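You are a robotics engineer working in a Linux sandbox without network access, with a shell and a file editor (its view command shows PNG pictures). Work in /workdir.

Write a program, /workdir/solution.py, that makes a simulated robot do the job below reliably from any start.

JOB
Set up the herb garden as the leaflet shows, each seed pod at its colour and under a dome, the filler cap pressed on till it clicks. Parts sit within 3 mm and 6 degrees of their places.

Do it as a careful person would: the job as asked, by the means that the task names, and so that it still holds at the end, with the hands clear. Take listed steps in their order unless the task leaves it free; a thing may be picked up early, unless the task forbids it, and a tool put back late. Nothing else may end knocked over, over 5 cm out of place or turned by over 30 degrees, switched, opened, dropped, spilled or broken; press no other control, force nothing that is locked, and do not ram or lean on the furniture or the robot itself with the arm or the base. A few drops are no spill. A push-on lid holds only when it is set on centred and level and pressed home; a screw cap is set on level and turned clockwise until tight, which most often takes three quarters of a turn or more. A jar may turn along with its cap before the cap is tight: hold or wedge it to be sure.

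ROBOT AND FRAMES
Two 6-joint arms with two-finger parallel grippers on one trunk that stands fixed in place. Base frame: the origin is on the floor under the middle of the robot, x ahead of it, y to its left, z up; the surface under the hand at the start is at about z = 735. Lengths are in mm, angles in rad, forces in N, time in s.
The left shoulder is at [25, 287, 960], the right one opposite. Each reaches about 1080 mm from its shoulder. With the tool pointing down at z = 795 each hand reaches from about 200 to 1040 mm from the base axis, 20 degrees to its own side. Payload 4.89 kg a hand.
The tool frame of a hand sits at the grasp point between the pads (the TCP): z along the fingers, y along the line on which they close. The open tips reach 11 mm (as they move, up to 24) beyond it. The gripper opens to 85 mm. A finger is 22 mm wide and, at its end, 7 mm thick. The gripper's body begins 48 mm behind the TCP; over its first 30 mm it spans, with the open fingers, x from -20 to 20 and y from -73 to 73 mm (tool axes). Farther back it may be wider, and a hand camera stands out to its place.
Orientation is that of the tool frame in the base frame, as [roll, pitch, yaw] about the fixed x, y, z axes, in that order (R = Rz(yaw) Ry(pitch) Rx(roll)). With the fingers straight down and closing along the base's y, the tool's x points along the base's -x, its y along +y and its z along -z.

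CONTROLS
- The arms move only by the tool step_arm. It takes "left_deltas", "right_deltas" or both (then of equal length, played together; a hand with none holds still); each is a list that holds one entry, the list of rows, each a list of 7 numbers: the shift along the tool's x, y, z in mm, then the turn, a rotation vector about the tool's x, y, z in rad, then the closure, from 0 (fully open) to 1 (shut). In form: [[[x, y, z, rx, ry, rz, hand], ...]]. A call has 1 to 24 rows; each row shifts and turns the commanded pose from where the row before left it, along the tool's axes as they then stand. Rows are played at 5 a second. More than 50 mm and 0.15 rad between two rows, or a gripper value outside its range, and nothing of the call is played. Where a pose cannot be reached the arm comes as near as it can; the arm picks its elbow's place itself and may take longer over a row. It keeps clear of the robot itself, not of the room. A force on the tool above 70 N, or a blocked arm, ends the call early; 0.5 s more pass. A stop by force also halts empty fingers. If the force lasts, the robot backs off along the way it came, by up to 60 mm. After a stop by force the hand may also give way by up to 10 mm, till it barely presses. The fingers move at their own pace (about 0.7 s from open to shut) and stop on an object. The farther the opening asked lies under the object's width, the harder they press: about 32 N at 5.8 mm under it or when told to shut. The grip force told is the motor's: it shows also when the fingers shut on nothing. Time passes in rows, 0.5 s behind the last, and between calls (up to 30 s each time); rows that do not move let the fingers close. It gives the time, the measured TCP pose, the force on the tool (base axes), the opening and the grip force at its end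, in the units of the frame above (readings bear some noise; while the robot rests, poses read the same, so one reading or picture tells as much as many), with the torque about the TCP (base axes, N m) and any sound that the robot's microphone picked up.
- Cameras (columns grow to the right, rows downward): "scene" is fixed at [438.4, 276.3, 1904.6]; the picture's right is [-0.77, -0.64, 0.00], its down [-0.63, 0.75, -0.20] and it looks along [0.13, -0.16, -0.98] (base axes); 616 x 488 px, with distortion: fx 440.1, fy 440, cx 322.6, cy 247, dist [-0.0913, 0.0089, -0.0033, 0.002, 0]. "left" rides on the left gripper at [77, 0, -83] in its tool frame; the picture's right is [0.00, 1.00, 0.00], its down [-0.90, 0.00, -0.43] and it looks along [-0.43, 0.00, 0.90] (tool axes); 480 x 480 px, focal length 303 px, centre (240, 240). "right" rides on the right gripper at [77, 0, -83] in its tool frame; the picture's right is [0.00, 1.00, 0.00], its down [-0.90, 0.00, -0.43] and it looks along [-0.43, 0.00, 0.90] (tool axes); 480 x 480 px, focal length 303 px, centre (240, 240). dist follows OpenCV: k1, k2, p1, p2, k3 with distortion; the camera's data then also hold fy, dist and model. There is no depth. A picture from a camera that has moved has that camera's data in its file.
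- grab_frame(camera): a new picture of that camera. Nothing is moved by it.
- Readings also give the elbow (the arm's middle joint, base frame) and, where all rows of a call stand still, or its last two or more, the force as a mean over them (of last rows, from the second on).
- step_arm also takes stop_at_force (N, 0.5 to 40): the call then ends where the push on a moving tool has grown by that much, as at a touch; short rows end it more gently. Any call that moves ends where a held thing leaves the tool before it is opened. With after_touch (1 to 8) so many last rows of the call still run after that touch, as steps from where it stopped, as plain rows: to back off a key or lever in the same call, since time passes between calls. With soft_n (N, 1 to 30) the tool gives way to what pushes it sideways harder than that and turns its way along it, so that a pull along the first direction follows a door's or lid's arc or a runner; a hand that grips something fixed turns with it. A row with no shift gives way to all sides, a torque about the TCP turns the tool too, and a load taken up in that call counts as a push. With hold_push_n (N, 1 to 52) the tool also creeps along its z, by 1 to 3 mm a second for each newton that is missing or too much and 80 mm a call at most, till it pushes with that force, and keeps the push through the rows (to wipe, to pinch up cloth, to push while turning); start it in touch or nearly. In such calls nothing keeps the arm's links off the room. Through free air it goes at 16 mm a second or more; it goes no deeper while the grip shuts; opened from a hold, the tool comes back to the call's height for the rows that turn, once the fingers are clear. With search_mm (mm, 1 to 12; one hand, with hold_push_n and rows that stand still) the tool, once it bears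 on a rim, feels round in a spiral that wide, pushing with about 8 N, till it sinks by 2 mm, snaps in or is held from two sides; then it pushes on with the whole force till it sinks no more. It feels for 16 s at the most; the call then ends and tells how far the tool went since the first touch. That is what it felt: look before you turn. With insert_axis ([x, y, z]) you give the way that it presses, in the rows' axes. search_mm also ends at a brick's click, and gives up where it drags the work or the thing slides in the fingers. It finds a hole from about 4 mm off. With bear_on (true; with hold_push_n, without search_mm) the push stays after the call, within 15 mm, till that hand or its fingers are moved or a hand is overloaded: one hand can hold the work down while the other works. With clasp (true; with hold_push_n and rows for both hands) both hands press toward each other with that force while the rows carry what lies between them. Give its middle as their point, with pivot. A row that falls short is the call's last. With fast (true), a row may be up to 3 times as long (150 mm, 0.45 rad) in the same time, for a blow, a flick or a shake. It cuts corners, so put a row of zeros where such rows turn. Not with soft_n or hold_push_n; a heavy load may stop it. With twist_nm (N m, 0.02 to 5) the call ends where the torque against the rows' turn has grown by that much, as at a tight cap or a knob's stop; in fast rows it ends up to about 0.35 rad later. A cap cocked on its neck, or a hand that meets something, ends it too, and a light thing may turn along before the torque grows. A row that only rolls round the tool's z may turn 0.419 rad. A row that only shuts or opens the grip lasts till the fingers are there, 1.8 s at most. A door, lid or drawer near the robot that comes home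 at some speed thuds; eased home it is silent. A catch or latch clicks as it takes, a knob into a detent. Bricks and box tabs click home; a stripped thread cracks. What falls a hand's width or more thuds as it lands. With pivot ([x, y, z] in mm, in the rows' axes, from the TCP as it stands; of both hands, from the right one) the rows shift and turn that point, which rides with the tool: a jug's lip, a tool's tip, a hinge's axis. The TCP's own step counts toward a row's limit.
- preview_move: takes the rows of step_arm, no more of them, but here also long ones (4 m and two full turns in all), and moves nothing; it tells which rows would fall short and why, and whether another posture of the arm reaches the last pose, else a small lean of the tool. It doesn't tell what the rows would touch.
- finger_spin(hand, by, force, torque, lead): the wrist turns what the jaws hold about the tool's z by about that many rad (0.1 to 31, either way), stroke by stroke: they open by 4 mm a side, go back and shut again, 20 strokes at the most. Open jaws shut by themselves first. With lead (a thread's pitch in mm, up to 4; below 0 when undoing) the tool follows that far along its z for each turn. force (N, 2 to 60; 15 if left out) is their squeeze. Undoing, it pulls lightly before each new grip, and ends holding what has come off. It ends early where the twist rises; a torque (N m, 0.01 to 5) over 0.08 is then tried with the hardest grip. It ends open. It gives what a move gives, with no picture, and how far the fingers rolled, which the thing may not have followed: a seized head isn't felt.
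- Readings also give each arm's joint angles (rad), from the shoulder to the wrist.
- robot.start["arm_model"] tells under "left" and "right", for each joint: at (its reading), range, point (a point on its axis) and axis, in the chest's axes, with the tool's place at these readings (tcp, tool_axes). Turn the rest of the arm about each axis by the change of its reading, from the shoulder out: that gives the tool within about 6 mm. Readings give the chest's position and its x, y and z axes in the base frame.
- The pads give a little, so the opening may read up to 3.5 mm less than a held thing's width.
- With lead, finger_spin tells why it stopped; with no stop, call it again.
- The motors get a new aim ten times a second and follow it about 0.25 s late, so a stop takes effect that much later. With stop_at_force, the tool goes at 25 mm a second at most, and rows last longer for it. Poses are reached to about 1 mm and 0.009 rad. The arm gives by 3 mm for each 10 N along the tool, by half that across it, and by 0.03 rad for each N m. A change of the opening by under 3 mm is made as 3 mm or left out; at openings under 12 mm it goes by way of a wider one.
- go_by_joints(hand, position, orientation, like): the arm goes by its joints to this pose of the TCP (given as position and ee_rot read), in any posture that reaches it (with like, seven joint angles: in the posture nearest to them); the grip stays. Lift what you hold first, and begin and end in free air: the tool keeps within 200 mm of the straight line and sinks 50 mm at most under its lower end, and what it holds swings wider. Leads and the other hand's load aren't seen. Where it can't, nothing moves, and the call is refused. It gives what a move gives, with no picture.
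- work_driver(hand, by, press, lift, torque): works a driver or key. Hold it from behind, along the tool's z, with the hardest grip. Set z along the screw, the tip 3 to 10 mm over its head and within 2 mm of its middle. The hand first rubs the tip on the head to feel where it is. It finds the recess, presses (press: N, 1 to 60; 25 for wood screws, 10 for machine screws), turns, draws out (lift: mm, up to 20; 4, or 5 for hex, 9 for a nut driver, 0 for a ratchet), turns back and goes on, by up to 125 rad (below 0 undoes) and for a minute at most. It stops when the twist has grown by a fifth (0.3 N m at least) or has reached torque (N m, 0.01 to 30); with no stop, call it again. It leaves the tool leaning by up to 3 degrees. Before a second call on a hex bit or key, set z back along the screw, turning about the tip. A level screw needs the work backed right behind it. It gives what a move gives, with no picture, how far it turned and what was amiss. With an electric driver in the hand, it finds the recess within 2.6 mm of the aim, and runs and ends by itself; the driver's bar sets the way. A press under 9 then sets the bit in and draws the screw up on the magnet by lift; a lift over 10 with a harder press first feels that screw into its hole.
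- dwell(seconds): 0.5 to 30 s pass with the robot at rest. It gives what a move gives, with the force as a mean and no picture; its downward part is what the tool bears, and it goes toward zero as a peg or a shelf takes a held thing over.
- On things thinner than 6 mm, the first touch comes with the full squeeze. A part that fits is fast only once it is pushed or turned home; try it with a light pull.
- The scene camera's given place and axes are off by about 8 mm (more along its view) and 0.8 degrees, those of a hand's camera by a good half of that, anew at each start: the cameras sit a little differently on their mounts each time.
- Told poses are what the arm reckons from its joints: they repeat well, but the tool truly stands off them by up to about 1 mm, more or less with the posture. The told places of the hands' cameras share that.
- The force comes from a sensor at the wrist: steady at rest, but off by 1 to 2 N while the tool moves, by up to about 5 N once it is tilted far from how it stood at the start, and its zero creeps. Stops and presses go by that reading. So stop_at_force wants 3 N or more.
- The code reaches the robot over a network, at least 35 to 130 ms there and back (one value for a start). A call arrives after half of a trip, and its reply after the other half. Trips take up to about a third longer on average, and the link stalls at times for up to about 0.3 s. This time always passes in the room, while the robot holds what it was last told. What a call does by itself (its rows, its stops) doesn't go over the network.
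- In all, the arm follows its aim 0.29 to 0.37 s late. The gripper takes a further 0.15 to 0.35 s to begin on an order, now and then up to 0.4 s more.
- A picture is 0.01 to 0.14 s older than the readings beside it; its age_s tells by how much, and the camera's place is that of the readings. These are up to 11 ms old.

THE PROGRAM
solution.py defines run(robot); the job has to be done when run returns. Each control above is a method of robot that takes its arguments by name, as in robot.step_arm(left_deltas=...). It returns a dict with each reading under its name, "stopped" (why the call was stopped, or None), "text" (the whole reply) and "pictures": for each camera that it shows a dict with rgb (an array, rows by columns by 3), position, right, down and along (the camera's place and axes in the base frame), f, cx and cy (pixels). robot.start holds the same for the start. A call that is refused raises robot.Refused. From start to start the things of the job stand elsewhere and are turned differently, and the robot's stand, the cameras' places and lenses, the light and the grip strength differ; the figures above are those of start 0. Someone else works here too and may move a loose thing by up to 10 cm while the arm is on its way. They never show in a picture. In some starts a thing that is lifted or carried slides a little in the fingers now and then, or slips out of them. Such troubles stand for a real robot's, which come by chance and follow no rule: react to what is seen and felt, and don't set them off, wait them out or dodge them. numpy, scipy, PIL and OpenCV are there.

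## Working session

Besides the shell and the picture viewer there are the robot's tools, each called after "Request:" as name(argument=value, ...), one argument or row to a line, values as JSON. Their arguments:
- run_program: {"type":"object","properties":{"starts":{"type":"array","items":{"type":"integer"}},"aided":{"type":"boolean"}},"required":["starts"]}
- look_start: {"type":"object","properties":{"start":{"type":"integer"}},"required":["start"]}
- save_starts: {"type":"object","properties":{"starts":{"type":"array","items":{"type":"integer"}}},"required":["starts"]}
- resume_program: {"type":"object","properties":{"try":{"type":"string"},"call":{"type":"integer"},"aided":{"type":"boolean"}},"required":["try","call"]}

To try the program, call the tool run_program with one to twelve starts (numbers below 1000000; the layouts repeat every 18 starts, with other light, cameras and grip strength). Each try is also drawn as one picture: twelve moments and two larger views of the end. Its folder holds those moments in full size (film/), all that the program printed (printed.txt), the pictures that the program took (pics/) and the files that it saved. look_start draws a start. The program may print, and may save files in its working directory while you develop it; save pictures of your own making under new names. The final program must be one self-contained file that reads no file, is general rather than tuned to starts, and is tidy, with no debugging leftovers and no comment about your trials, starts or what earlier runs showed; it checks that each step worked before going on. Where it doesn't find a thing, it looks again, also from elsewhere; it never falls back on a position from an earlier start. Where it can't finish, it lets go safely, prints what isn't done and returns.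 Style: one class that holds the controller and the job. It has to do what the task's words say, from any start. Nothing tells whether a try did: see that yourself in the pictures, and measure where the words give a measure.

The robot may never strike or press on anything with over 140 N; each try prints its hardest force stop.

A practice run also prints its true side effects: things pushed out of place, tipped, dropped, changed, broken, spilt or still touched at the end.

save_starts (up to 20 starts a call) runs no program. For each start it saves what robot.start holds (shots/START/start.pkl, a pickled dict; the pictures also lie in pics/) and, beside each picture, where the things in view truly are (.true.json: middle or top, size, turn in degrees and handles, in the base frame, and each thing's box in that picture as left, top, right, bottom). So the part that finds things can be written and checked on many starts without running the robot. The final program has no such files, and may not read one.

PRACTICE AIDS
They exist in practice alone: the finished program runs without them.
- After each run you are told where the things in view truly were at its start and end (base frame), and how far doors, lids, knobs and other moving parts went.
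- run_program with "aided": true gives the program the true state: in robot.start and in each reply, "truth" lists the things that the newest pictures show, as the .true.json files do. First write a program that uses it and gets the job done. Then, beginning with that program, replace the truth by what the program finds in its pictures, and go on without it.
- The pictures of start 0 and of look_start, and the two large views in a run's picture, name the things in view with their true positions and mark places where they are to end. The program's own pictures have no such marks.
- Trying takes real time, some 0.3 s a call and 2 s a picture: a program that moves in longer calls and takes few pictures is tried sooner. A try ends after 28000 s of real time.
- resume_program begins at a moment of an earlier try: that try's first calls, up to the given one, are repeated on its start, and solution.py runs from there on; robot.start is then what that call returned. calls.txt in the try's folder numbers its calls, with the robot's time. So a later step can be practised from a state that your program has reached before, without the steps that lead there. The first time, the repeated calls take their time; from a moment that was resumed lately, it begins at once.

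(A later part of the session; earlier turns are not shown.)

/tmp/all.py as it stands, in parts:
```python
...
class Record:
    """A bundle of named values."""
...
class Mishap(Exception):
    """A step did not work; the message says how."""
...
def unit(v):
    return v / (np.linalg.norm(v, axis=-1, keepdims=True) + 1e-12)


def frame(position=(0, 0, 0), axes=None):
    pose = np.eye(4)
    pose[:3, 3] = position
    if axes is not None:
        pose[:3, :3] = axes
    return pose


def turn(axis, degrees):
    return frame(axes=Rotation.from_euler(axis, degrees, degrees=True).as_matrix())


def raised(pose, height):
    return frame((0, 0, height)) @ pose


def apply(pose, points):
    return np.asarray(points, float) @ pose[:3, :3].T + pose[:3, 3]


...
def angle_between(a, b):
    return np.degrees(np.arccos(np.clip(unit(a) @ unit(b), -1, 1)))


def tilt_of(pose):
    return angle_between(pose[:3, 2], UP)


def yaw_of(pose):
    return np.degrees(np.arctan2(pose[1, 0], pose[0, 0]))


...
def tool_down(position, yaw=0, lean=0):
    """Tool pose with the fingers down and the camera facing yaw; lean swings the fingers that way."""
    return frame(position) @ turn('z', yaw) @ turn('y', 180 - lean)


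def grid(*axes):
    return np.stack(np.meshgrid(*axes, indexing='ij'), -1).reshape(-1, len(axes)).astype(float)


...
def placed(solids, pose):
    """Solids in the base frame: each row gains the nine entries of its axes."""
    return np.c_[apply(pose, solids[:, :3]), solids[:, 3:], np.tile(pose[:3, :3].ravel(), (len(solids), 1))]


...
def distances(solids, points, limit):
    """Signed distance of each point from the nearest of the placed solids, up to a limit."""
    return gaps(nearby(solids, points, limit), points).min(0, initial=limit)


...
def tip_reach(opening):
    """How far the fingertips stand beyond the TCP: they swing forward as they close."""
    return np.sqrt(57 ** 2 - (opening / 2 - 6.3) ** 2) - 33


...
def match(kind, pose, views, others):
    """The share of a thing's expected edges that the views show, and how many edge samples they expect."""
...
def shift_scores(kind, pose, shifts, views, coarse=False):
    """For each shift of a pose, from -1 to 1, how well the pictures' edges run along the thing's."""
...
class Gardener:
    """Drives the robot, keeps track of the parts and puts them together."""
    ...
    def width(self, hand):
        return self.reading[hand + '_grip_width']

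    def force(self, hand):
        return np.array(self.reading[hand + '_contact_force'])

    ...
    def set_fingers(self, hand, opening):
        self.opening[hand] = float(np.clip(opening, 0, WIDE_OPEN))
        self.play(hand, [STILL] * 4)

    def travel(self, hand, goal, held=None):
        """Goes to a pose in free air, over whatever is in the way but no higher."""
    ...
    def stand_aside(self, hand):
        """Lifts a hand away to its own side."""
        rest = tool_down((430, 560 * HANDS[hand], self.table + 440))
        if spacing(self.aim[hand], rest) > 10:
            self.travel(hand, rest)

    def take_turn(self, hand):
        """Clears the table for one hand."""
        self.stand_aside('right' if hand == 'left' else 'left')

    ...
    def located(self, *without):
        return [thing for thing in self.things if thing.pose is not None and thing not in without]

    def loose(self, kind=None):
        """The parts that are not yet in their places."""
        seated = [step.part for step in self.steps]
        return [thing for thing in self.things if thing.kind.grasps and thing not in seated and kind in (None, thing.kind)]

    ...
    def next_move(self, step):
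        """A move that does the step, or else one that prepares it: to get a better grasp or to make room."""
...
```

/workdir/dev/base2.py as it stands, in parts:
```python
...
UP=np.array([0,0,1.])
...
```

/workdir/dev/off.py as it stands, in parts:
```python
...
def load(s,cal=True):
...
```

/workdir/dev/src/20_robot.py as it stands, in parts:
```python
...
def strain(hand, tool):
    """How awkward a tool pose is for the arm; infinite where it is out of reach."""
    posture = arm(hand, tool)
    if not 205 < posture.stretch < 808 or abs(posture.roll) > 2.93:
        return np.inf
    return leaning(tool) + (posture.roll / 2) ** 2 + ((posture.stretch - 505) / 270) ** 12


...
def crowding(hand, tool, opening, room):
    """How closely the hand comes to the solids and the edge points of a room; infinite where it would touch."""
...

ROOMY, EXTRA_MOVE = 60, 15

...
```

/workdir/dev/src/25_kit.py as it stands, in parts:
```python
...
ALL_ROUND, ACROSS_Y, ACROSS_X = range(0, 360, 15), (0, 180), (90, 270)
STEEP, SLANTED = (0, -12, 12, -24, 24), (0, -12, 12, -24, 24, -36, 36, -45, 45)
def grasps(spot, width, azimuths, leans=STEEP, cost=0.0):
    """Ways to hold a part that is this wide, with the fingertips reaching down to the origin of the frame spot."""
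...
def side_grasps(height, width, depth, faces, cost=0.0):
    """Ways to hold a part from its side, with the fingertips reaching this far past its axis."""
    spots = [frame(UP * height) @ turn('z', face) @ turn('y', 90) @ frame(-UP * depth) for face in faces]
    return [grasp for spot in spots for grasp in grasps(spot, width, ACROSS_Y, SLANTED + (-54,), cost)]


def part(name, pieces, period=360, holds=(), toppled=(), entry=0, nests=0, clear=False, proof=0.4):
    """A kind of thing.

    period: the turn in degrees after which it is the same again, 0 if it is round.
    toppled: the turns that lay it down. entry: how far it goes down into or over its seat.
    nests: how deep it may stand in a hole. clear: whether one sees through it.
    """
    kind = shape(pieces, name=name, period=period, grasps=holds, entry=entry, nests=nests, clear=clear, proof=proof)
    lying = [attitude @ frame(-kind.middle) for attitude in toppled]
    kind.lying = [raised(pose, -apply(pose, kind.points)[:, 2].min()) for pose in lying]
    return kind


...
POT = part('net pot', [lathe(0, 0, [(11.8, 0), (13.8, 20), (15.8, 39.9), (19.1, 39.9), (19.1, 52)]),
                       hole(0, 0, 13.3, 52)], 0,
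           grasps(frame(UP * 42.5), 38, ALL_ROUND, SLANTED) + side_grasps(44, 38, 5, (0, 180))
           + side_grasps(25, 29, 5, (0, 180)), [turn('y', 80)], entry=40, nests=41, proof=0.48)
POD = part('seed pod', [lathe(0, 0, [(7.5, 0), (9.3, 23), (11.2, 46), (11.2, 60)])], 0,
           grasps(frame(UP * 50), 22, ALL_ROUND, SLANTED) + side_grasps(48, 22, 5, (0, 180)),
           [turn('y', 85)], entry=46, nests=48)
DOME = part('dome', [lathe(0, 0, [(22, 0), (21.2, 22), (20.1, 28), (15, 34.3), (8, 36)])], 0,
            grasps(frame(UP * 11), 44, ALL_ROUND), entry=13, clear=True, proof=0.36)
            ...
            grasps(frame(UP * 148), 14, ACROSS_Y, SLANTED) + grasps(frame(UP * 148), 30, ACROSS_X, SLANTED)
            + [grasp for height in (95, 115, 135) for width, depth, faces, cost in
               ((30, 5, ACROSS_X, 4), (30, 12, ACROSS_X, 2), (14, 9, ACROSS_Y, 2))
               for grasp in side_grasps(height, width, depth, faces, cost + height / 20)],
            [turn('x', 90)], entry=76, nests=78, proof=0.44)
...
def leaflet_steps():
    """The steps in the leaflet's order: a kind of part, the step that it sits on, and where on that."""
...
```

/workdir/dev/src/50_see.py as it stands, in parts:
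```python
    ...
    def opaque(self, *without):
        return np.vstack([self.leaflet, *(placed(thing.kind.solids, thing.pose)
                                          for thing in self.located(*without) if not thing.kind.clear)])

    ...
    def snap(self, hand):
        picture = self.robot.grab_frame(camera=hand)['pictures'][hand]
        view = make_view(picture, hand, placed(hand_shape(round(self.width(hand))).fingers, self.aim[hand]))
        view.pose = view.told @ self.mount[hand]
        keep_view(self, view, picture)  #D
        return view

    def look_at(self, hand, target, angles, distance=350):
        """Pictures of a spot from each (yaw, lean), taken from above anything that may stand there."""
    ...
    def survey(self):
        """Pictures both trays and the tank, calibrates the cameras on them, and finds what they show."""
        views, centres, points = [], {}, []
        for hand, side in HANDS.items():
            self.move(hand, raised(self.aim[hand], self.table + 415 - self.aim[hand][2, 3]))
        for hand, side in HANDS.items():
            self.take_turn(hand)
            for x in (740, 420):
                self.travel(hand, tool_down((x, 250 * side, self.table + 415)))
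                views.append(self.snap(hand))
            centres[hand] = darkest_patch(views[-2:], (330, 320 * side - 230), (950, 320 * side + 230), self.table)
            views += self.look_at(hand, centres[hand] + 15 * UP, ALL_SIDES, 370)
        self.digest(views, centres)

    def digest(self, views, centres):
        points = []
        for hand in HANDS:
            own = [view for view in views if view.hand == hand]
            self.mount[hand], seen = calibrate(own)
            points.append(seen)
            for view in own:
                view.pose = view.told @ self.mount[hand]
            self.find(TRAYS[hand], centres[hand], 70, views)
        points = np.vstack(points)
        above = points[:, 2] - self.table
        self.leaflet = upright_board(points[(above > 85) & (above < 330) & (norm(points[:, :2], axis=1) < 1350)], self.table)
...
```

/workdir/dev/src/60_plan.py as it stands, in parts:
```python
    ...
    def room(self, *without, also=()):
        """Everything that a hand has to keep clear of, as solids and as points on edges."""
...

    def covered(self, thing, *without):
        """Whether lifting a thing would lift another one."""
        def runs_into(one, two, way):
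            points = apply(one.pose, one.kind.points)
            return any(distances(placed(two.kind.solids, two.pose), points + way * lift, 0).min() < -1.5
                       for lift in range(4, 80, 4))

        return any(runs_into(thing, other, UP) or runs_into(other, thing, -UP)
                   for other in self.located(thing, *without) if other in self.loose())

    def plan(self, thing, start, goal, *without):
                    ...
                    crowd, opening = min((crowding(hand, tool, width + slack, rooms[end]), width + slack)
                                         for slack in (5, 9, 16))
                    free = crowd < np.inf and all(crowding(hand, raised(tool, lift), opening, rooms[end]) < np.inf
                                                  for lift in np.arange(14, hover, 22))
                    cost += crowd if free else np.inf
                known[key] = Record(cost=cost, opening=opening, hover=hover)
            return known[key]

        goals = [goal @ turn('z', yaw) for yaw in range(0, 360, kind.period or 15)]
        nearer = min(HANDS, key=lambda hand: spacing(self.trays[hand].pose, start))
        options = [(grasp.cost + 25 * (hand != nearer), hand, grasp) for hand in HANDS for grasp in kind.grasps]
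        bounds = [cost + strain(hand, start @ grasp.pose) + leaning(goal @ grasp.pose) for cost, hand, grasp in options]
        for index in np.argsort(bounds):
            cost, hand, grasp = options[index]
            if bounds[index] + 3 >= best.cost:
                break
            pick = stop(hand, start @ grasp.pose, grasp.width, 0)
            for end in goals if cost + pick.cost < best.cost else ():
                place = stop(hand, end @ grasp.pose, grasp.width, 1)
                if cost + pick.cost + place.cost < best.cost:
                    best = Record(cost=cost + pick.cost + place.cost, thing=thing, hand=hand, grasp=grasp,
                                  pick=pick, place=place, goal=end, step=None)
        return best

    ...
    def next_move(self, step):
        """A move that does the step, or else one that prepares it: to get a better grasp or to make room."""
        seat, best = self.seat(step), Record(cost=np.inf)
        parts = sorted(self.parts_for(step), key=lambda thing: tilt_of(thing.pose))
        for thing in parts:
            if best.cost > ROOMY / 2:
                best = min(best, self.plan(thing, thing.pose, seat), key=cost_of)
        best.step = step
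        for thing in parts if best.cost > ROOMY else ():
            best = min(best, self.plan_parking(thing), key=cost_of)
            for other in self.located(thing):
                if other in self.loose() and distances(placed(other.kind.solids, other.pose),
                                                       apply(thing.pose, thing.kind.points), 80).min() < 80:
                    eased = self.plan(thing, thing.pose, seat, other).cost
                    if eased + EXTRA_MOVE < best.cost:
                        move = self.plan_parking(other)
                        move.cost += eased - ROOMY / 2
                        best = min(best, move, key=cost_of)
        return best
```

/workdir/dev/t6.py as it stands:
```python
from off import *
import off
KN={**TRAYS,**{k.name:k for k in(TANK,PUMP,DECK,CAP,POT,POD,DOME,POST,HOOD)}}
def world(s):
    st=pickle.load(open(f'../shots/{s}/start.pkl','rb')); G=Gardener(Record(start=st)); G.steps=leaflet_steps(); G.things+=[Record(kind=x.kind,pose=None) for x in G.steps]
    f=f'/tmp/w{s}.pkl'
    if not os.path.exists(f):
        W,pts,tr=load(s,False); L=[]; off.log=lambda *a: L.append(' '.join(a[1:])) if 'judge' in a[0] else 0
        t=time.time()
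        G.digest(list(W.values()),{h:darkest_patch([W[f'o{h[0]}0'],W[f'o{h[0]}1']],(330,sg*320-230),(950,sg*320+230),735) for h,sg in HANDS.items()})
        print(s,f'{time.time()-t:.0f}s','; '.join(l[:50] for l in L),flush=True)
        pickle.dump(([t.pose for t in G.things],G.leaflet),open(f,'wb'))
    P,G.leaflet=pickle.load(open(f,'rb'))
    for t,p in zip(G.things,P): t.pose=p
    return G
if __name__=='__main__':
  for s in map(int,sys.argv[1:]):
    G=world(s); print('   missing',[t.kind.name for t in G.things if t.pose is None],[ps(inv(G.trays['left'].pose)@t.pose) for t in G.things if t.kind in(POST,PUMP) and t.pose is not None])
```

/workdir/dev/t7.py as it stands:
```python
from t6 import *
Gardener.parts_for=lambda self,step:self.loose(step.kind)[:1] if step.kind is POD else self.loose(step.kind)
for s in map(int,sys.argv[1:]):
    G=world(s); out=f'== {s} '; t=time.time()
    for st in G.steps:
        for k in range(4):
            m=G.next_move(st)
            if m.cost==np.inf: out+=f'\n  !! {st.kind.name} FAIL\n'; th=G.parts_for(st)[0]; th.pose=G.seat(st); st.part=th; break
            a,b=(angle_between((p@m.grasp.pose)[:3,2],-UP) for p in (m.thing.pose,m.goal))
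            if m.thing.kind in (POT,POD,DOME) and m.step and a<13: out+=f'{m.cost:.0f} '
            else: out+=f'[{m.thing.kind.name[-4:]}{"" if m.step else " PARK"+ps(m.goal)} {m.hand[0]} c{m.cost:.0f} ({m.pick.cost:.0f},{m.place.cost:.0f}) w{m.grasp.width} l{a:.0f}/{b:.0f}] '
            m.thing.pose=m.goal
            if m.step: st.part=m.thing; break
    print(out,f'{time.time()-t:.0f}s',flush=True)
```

View /tmp/m.png

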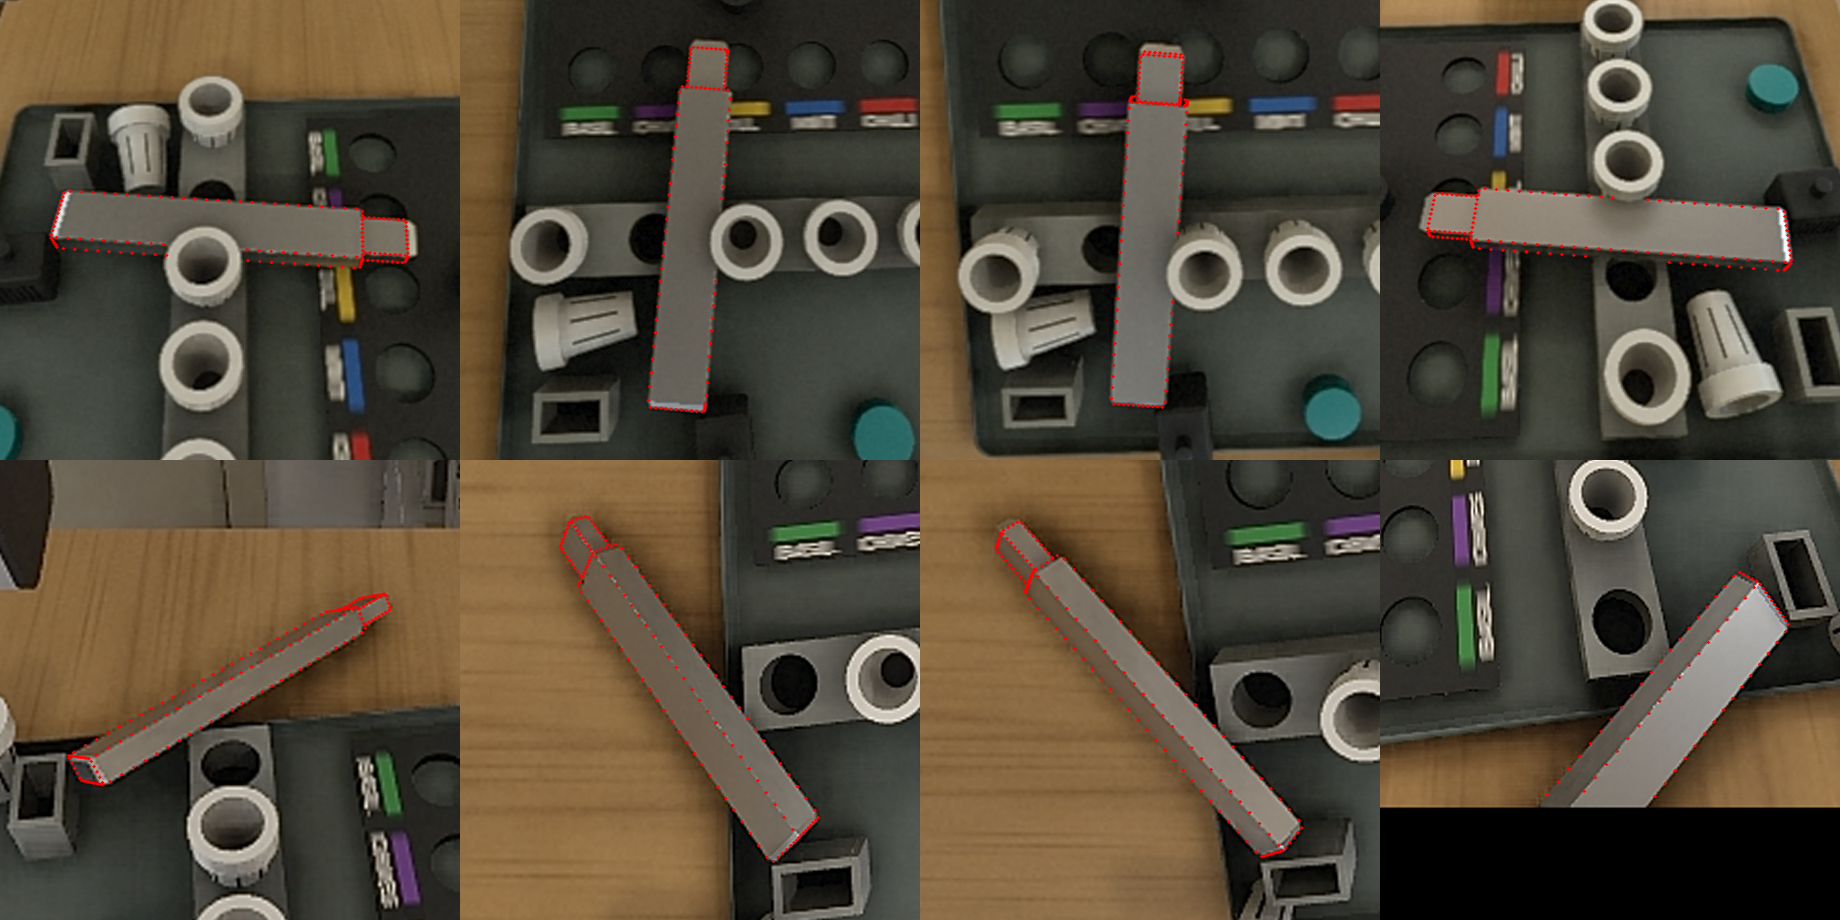

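```bash
cd /workdir/dev && python - <<'EOF'
s=open('src/25_kit.py').read()
s=s.replace('''def part(name''','''def end_grasps(length, depth):
    """Ways to hold a lying round part between its two ends."""
    spots = [frame(UP * length / 2) @ turn('z', face) @ turn('y', 90) @ frame(-UP * depth) for face in ACROSS_Y]
    return [grasp for spot in spots for grasp in grasps(spot, length, ACROSS_X, SLANTED, 2)]


def part(name''')
s=s.replace("side_grasps(44, 38, 5, (0, 180))","side_grasps(44, 38, 5, ACROSS_Y)").replace("side_grasps(25, 29, 5, (0, 180))","side_grasps(25, 29, 5, ACROSS_Y) + end_grasps(52, 6)").replace("side_grasps(48, 22, 5, (0, 180))","side_grasps(48, 22, 5, ACROSS_Y) + end_grasps(60, 4)")
s=s.replace("((30, 5, ACROSS_X, 4), (30, 12","((30, 1, ACROSS_X, 18), (30, 5, ACROSS_X, 4), (30, 12").replace("(95, 115, 135)","(65, 95, 115, 135)").replace("cost + height / 20","cost + 4 + abs(height - 95) / 20")
open('src/25_kit.py','w').write(s)
s=open('src/60_plan.py').read()
a=s.index('    def covered'); b=s.index('        goals = [goal @')
s=s[:a]+'''    def way_out(self, thing, *without):
        """The least step aside after which a thing can be lifted past the others, or None if it is covered."""
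        own, points = placed(thing.kind.solids, thing.pose), apply(thing.pose, thing.kind.points)
        others = [other for other in self.located(thing, *without) if other in self.loose()]
        solids = np.vstack([NOTHING, *(placed(other.kind.solids, other.pose) for other in others)])
        edges = np.vstack([points[:0], *(apply(other.pose, other.kind.points) for other in others)])
        edges = edges[((edges > points.min(0) - 15) & (edges < points.max(0) + 15))[:, :2].all(1)]
        everything = self.room(thing, *without).solids

        def overlap(shift):
            return -min(distances(solids, points + shift, 0).min(), distances(own, edges - shift, 0).min(initial=0))

        for step in [np.zeros(3)] + [np.r_[size * way, 3] for size in (6, 12) for way in CIRCLE[::3]]:
            if step.any() and distances(everything, points + step, 0).min() < 0:
                continue
            if all(overlap(step + lift * UP) <= (0 if step.any() else 1.5) for lift in range(4, 80, 4)):
                return step
        return None

    def plan(self, thing, start, goal, *without):
        """The roomiest way to carry a thing from start to goal in one grasp; its cost is infinite if there is none."""
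        kind, best, known = thing.kind, Record(cost=np.inf), {}
        aside = self.way_out(thing, *without) if start is thing.pose else np.zeros(3)
        if aside is None:
            return best
        rooms = [self.room(thing, *without, also=[Record(kind=kind, pose=pose)]) for pose in (start, goal)]
        tops = [apply(pose, kind.points)[:, 2].max() for pose in (start, goal)]

        def stop(hand, tool, width, end):
            """At one end of the way: the cost, how far to open, and the shift that takes the open fingers clear."""
            key = (hand, width, end, np.round(tool + 1e-4, 2).astype(np.float32).tobytes())
            if key not in known:
                away = unit(UP - tool[2, 1] * tool[:3, 1]) * max(tops[end] - tool[2, 3] + 55, 60)
                cost, opening = strain(hand, tool), None
                if cost < np.inf:
                    crowd, opening = min((crowding(hand, tool, width + slack, rooms[end]), width + slack)
                                         for slack in (5, 9, 16))
                    free = crowd < np.inf and all(crowding(hand, frame(share * away) @ tool, opening, rooms[end]) < np.inf
                                                  for share in (0.15, 0.35, 0.6, 1))
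                    cost += crowd if free else np.inf
                known[key] = Record(cost=cost, opening=opening, away=away)
            return known[key]

'''+s[b:]
s=s.replace("pick=pick, place=place, goal=end","pick=pick, place=place, aside=aside, goal=end")
s=s.replace("move.cost += eased - ROOMY / 2","move.cost += eased - EXTRA_MOVE")
open('src/60_plan.py','w').write(s)
s=open('src/20_robot.py').read().replace("ROOMY, EXTRA_MOVE = 60, 15","ROOMY, EXTRA_MOVE = 36, 15")
open('src/20_robot.py','w').write(s)
s=open('t7.py').read().replace("if m.thing.kind in (POT,POD,DOME) and m.step and a<13","if m.step and m.cost<16")
open('t7.py','w').write(s)
EOF
timeout 550 python t7.py 0 1 2 3 4 5 6 > /tmp/a 2>&1 & timeout 550 python t7.py 7 8 9 10 11 12 > /tmp/b 2>&1; wait; cat /tmp/a /tmp/b
```

```text
== 0 8 5 11 3 3 3 3 3 7 6 6 6 6 5 3 1 2 1 [post l c34 (14,12) w30 l50/45] 6  8s
== 1 9 4 5 3 3 3 4 3 7 6 6 6 6 6 2 2 1 2 2 5  7s
== 2 3 4 2 5 4 4 11 3 7 6 6 7 6 6 4 1 4 2 2 [hood r c18 (10,8) w33 l24/24]  7s
== 3 [pump r c28 (2,1) w40 l12/12] 4 5 9 3 5 3 [ pot l c45 (31,14) w38 l56/45] 7 6 6 6 6 11 4 2 4 3 2 6  20s
== 4 [pump PARK(470.0,140.0,735.0 y45.0 t0.0) l c20 (1,1) w30 l0/0] 3 [post PARK(450.0,139.0,742.0 y0.0 t90.0) l c50 (1,3) w30 l0/0] 4 2 3 3 3 3 [ pot PARK(730.0,114.4,746.9 y90.0 t80.0) l c42 (3,2) w52 l9/10] [ pot l c21 (11,10) w38 l44/36] 7 6 6 6 6 6 1 2 1 2 [post l c33 (14,11) w30 l45/45] 6  34s
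== 5 [pump l c19 (11,3) w40 l24/24] 5 4 3 4 4 3 4 7 6 6 7 6 6 3 2 4 2 [post l c22 (11,11) w30 l45/45] 
  !! lamp hood FAIL
 9s
== 6 6 4 3 4 4 4 3 5 7 6 6 6 6 6 1 1 1 1 2 5  8s
== 7 6 4 7 3 7 3 3 3 7 6 6 6 6 6 3 2 7 4 [post l c24 (13,11) w30 l49/45] 4  6s
== 8 12 4 7 3 6 7 4 4 7 6 6 6 6 10 3 2 1 3 2 6  7s
== 9 3 4 5 3 3 3 3 3 7 6 6 6 6 5 1 1 1 2 [post l c49 (23,18) w30 l56/54] 6  9s
== 10 [pump l c24 (15,5) w40 l24/24] 4 [ cap l c28 (25,4) w33 l24/24] 3 6 5 5 6 7 6 6 6 6 [dome r c17 (12,5) w44 l24/24] 10 4 8 7 6 4  6s
== 11 9 4 8 4 3 4 4 5 7 6 6 6 6 7 2 2 3 2 [post l c34 (15,11) w30 l51/45] 5  6s
== 12 3 [post PARK(550.0,139.0,742.0 y0.0 t90.0) l c49 (1,4) w30 l5/12] 4 5 3 3 3 3 3 7 6 6 6 6 6 2 2 2 1 [post l c33 (14,11) w30 l45/45] 10  11s
```

```bash
cd /workdir/dev && df -h /workdir | tail -1; ls ../runs/006_start1/pics | head -8; du -sh ../runs/006_start1/pics; cat ../runs/006_start1/pics/$(ls ../runs/006_start1/pics | grep json | grep -v true| tail -2 | head -1) | head -c 500; head -8 ../runs/006_start1/calls.txt
cat > src/70_handle.py <<'EOF'
    # ------------------------------------------------------------ handling

    def confirm(self, thing, view, span=8):
        """Updates where a thing is from a close view; tells whether it is still about where it was."""
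        kind, others = thing.kind, self.opaque(thing)
        shifts = grid(*[np.arange(-span, span + 0.1, 0.8)] * 2, [0])
        scores = shift_scores(kind, thing.pose, shifts, [view]) - 0.005 * norm(shifts, axis=1)
        pose = fit(kind, frame(shifts[scores.argmax()]) @ thing.pose, [view], others, SLIDING)
        score, count = match(kind, pose, [view], others)
        note_fit(self, 'confirm', thing, pose, view)  #D
        if score > 0.6 * kind.proof:
            thing.pose = pose
        return score > 0.6 * kind.proof

    def pick_up(self, move):
        hand, thing, grasp = move.hand, move.thing, move.grasp
        self.take_turn(hand)
        self.opening[hand] = move.pick.opening
        self.travel(hand, frame(move.pick.away) @ thing.pose @ grasp.pose)
        if not self.confirm(thing, self.snap(hand)):
            raise Mishap(f'the {thing.kind.name} is not where it was')
        tool = thing.pose @ grasp.pose
        if not self.move(hand, frame(0.8 * move.pick.away) @ tool, tool, stride=5, stop_at_force=5):
            raise Mishap(f'the fingers met something beside the {thing.kind.name}')
        self.set_fingers(hand, grasp.width - 9)
        log('   grip', self.width(hand), self.reading[hand + '_grasp_force'], self.force(hand))  #D
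        thing.in_hand = inv(grasp.pose)
        tool = frame(move.aside) @ tool
        self.move(hand, tool, raised(tool, 30), stride=10)
        self.move(hand, raised(tool, 60), stride=20)

    def set_down(self, move):
        hand, thing, step = move.hand, move.thing, move.step
        kind = thing.kind
        entry = kind.entry if step else 0
        self.travel(hand, raised(move.goal @ inv(thing.in_hand), entry + 14), thing)
        view = self.snap(hand)
        thing.pose = self.aim[hand] @ thing.in_hand
        log('   carried', self.width(hand), self.reading[hand + '_grasp_force'], self.force(hand))  #D
        note_fit(self, 'held6', thing, fit(kind, thing.pose, [view], self.opaque(thing), ANY_WAY), view)  #D
        note_fit(self, 'held3', thing, fit(kind, thing.pose, [view], self.opaque(thing), SLIDING), view)  #D
        if step:
            base = step.base.part if step.base else self.tank
            note_fit(self, 'base', base, fit(base.kind, base.pose, [view], self.opaque(base), SLIDING), view)  #D
        tool = move.goal @ inv(thing.in_hand)
        self.move(hand, raised(tool, entry + 6))
        self.move(hand, raised(tool, -12), stride=1.5, stop_at_force=4)
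        thing.pose = self.aim[hand] @ thing.in_hand
        log('   touch at', round(thing.pose[2, 3] - move.goal[2, 3], 1), self.force(hand), self.reading['text'][-120:].replace('\n', '|') if 'sound' in self.reading['text'] else '')  #D
        self.set_fingers(hand, move.place.opening)
        self.move(hand, frame(move.place.away) @ self.aim[hand], stride=20)
        self.confirm(thing, self.snap(hand))
        if step:
            step.part = thing
        if kind is CAP:
            self.set_fingers(hand, 0)
            tool = frame(apply(thing.pose, (0, 0, 13 + 4 + tip_reach(0)))) @ tool_down((0, 0, 0))
            self.travel(hand, raised(tool, 30))
            self.move(hand, tool)
            self.move(hand, raised(tool, -25), stride=1.2, stop_at_force=40)
            log(self.reading['text'], ps(self.aim[hand]), ps(tool), list(self.reading))  #D
            self.move(hand, raised(tool, 60))
        if kind in (DECK, CAP, POST, HOOD, PUMP) or step is [s for s in self.steps if s.kind is kind][-1]:
            views = self.look_at(hand, thing.pose[:3, 3], ((0, 10), (-80, 15), (0, -33)), 250)
            for other in [self.tank] + [s.part for s in self.steps if s.kind is kind]:
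                pose = fit(other.kind, other.pose, views, self.opaque(other), ANY_WAY)
                log('   3D', other.kind.name, ps(inv(self.tank.pose) @ pose), np.array(match(other.kind, pose, views, self.opaque(other))))  #D
                if kind in (DECK, POST) and other.kind is kind:
                    other.pose = pose

    # ------------------------------------------------------------ the job

    def parts_for(self, step):
        """The loose parts that would do for a step: for a seed pod, the one with the colour of its strip."""
        parts = self.loose(step.kind)
        if step.kind is POD:
            waiting = [other for other in self.steps if other.kind is POD and not other.part]
            likeness = np.array([[other.hue @ part.hue for part in parts] for other in waiting])
            parts = [parts[linear_sum_assignment(-likeness)[1][waiting.index(step)]]]
        return [part for part in parts if part.pose is not None]

    def run(self):
        if not resume(self):  #D
          self.steps = leaflet_steps()
          self.things += [Record(kind=step.kind, pose=None, hue=np.zeros(3)) for step in self.steps]
          self.survey()
        for step in self.steps:
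            while not step.part:
                checkpoint(self, step)  #D
                move = self.next_move(step)
                note_move(move)  #D
                self.pick_up(move)
                self.set_down(move)
        for hand in HANDS:
            self.stand_aside(hand)


def run(robot):
    Gardener(robot).run()
EOF
python - <<'EOF'
s=open('src/50_see.py').read()
s=s.replace("""        self.digest(views, centres)
""","""        self.digest(views, centres)
        deck = self.loose(DECK)[0]
        for step in self.steps:
            if step.kind is POD:
                strip = grid(step.base.offset[0, 3] + np.arange(-14, 15, 2), STRIPS[0][1] + np.arange(-1, 2), [5.5])
                step.hue = hue(apply(deck.pose, strip), views, self.opaque())
        log(np.array([[s.hue @ p.hue for p in self.loose(POD)] for s in self.steps if s.kind is POD]))  #D
        for hand in ('right', 'left'):
            views = self.look_at(hand, apply(self.tank.pose, TANK.middle), ((0, 10), (-80, 15), (0, -33)), 280)
            pose = fit(TANK, self.tank.pose, views, NOTHING, UPRIGHT)
            log('   tank', hand, ps(pose))  #D
        self.tank.pose = pose
""")
open('src/50_see.py','w').write(s)
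EOF
cat > debug.py <<'EOF'


# ======== development harness
import pickle, time, os, sys, traceback
np.set_printoptions(suppress=True, precision=2, linewidth=200)
cv2.setNumThreads(1)
_LOG = open('log.txt', 'w'); _CALLS = [0]; _META = []; _FITS = []; _T0 = time.time()
_KINDS = {**TRAYS, **{k.name: k for k in (TANK, PUMP, DECK, CAP, POT, POD, DOME, POST, HOOD)}}
def _kn(k): return next(n for n, v in _KINDS.items() if v is k)
def log(*a): print(*a, file=_LOG, flush=True)
def ps(p): return f'({p[0,3]:.1f},{p[1,3]:.1f},{p[2,3]:.1f} y{yaw_of(p):.1f} t{tilt_of(p):.1f})'
class _P(pickle.Pickler):
    def persistent_id(s, o):
        if o is Record: return 'Record'
        return next((n for n, v in _KINDS.items() if v is o), None)
class _U(pickle.Unpickler):
    def persistent_load(s, n): return Record if n == 'Record' else _KINDS[n]
class _Stop(BaseException): pass
def checkpoint(G, step):
    i = G.steps.index(step)
    log(f'== step {i} {step.kind.name} call {_CALLS[0]} t={G.reading["time"]:.0f} real={time.time()-_T0:.0f} cpu={time.process_time():.0f}')
    os.makedirs('ck', exist_ok=True)
    _P(open(f'ck/{_CALLS[0]}.pkl', 'wb')).dump({k: v for k, v in G.__dict__.items() if k != 'robot'})
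    if i >= STOP_AT: raise _Stop
def resume(G):
    if RESUME:
        G.__dict__.update(_U(open(f'/workdir/runs/{RESUME[0]}/ck/{RESUME[1]}.pkl', 'rb')).load()); _CALLS[0] = RESUME[1]
        for a, b in zip(G.steps, leaflet_steps()): a.offset = b.offset
    return RESUME
def keep_view(G, view, picture):
    view.n = len(_META); os.makedirs('v', exist_ok=True)
    cv2.imwrite(f'v/{view.n}.png', np.asarray(picture['rgb'])[..., ::-1])
    _META.append(dict({k: v for k, v in picture.items() if k != 'rgb'}, hand=view.hand, fingers=view.fingers, mount=G.mount[view.hand], aim=G.aim[view.hand], call=_CALLS[0], things=[(_kn(t.kind), t.pose) for t in G.things]))
def note_fit(G, tag, thing, pose, view):
    others = G.opaque(thing); sc, n = match(thing.kind, pose, [view], others); R = G.aim[view.hand][:3, :3]
    d = (apply(pose, thing.kind.middle) - apply(thing.pose, thing.kind.middle)) @ R
    r = np.degrees(Rotation.from_matrix(pose[:3, :3] @ thing.pose[:3, :3].T).as_rotvec()) @ R
    log(f'   {tag}#{len(_FITS)} {thing.kind.name} v{view.n} {sc:.2f}/{n} d={d.round(1)} r={r.round(1)}')
    _FITS.append(dict(tag=tag, kind=_kn(thing.kind), before=thing.pose, pose=pose, view=view.n, others=others, score=sc, count=n, d=d, r=r))
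def note_move(m):
    if m.cost == np.inf: return log('   no plan')
    a, b = (angle_between((p @ m.grasp.pose)[:3, 2], -UP) for p in (m.thing.pose, m.goal))
    log(f'   plan {m.thing.kind.name}{ps(m.thing.pose)} {"" if m.step else "PARK" + ps(m.goal)} {m.hand} c{m.cost:.0f} ({m.pick.cost:.0f},{m.place.cost:.0f}) w{m.grasp.width} o{m.pick.opening}/{m.place.opening} lean {a:.0f}/{b:.0f}')
class _Proxy:
    def __init__(s, r): s._r = r; s.start = r.start; s.Refused = r.Refused
    def __getattr__(s, n):
        def call(**k):
            _CALLS[0] += 1
            o = getattr(s._r, n)(**k)
            extra = {a: b for a, b in o.items() if not a.startswith(('left_', 'right_', 'chest')) and a not in ('time', 'text', 'stopped', 'pictures', 'truth')}
            if extra and n != 'grab_frame': log('   *', _CALLS[0], str(extra)[:260])
            return o
        return call
_run = run
def run(robot):
    try: _run(_Proxy(robot))
    except _Stop: pass
    except Exception: log(traceback.format_exc()); print('CRASH', traceback.format_exc()[-200:])
    finally: pickle.dump((_META, _FITS), open('meta.pkl', 'wb')); log(f'END calls {_CALLS[0]} real={time.time()-_T0:.0f} cpu={time.process_time():.0f}')
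EOF
cat > build.py <<'EOF'
import sys,glob,re
a=dict(x.split('=') for x in sys.argv[1:])
s=''.join(open(f).read() for f in sorted(glob.glob('/workdir/dev/src/*.py')))
if 'final' in a:
    s=''.join(l for l in s.splitlines(True) if not l.rstrip().endswith('#D'))
else:
    r=(a['run'],int(a['call'])) if 'run' in a else None
    s+=f"\nRESUME={r}\nSTOP_AT={a.get('stop',99)}\n"+open('/workdir/dev/debug.py').read()+(open(a['extra']).read() if 'extra' in a else '')
compile(s,'s','exec'); open('/workdir/solution.py','w').write(s); print(len(s.splitlines()),'lines')
EOF
python build.py
```

```text
/dev/vda        252G  1.9G   80G   3% /
000_left.json
000_left.png
000_right.json
000_right.png
000_scene.json
000_scene.png
002_left.json
002_left.png
6.8M	../runs/006_start1/pics
{"position": [626.7, -6.5, 1095.2], "right": [0.0018, 1.0, -0.0032], "down": [0.9031, -0.0002, 0.4295], "along": [0.4295, -0.0038, -0.9031], "f": 303.2, "cx": 240.0, "cy": 240.0, "age_s": 0.034}1 2.1 s step_arm
2 2.2 s grab_frame
3 4.2 s step_arm
4 4.3 s grab_frame
5 6.9 s step_arm
6 7.0 s grab_frame
7 9.5 s step_arm
8 9.6 s grab_frame
1253 lines
```

Request:
run_program(
  starts=[6],
  aided=true,
)

```text
start 6: the program ran to its end; ended at 829 s after 375 calls; force stops 0; side effects: none; picture: runs/008_start6/film.png
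truly, at the start (base frame, mm): herb garden tank middle [608.0, 44.0, 773.0], turned -96.0 degrees; water pump middle [457.0, 339.0, 761.0], turned 91.0 degrees; planting deck middle [686.0, 357.0, 751.0], turned -92.0 degrees; net pot middle [572.0, 466.0, 765.0], turned -92.0 degrees; basil seed pod middle [570.0, -318.0, 769.0], turned -90.0 degrees; sprouting dome middle [508.0, -159.0, 757.0], turned -90.0 degrees; net pot middle [570.0, 413.0, 765.0], turned -92.0 degrees; chives seed pod middle [570.0, -159.0, 769.0], turned -90.0 degrees; sprouting dome middle [472.0, -212.0, 757.0], turned -90.0 degrees; net pot middle [480.0, 399.0, 765.0], turned -75.0 degrees; dill seed pod middle [570.0, -265.0, 769.0], turned -90.0 degrees; sprouting dome middle [508.0, -265.0, 757.0], turned -90.0 degrees; net pot middle [567.0, 308.0, 765.0], turned -92.0 degrees; mint seed pod middle [570.0, -370.0, 769.0], turned -90.0 degrees; sprouting dome middle [472.0, -318.0, 757.0], turned -90.0 degrees; net pot middle [565.0, 255.0, 765.0], turned -92.0 degrees
truly, at the end (base frame, mm): herb garden tank middle [608.0, 44.0, 773.0], turned -96.0 degrees; planting deck middle [594.0, 44.0, 817.0], turned -96.0 degrees; net pot middle [583.0, 45.0, 797.0], turned -172.0 degrees; basil seed pod middle [592.0, 141.0, 805.0], turned -37.0 degrees; sprouting dome middle [590.0, 141.0, 831.0], turned -48.0 degrees; net pot middle [578.0, -2.0, 797.0], turned -160.0 degrees; chives seed pod middle [589.0, 93.0, 805.0], turned -34.0 degrees; sprouting dome middle [570.0, -48.0, 829.0], turned -48.0 degrees; net pot middle [478.0, 345.0, 765.0], turned -86.0 degrees; dill seed pod middle [583.0, 45.0, 805.0], turned -49.0 degrees; sprouting dome middle [578.0, -2.0, 829.0],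 turned -19.0 degrees; net pot middle [591.0, 141.0, 797.0], turned -158.0 degrees; mint seed pod middle [579.0, -2.0, 805.0], turned -38.0 degrees; sprouting dome middle [586.0, 92.0, 847.0], turned -10.0 degrees; net pot middle [587.0, 93.0, 797.0], turned -98.0 degrees; chilli seed pod middle [571.0, -47.0, 774.0], turned -35.0 degrees
```

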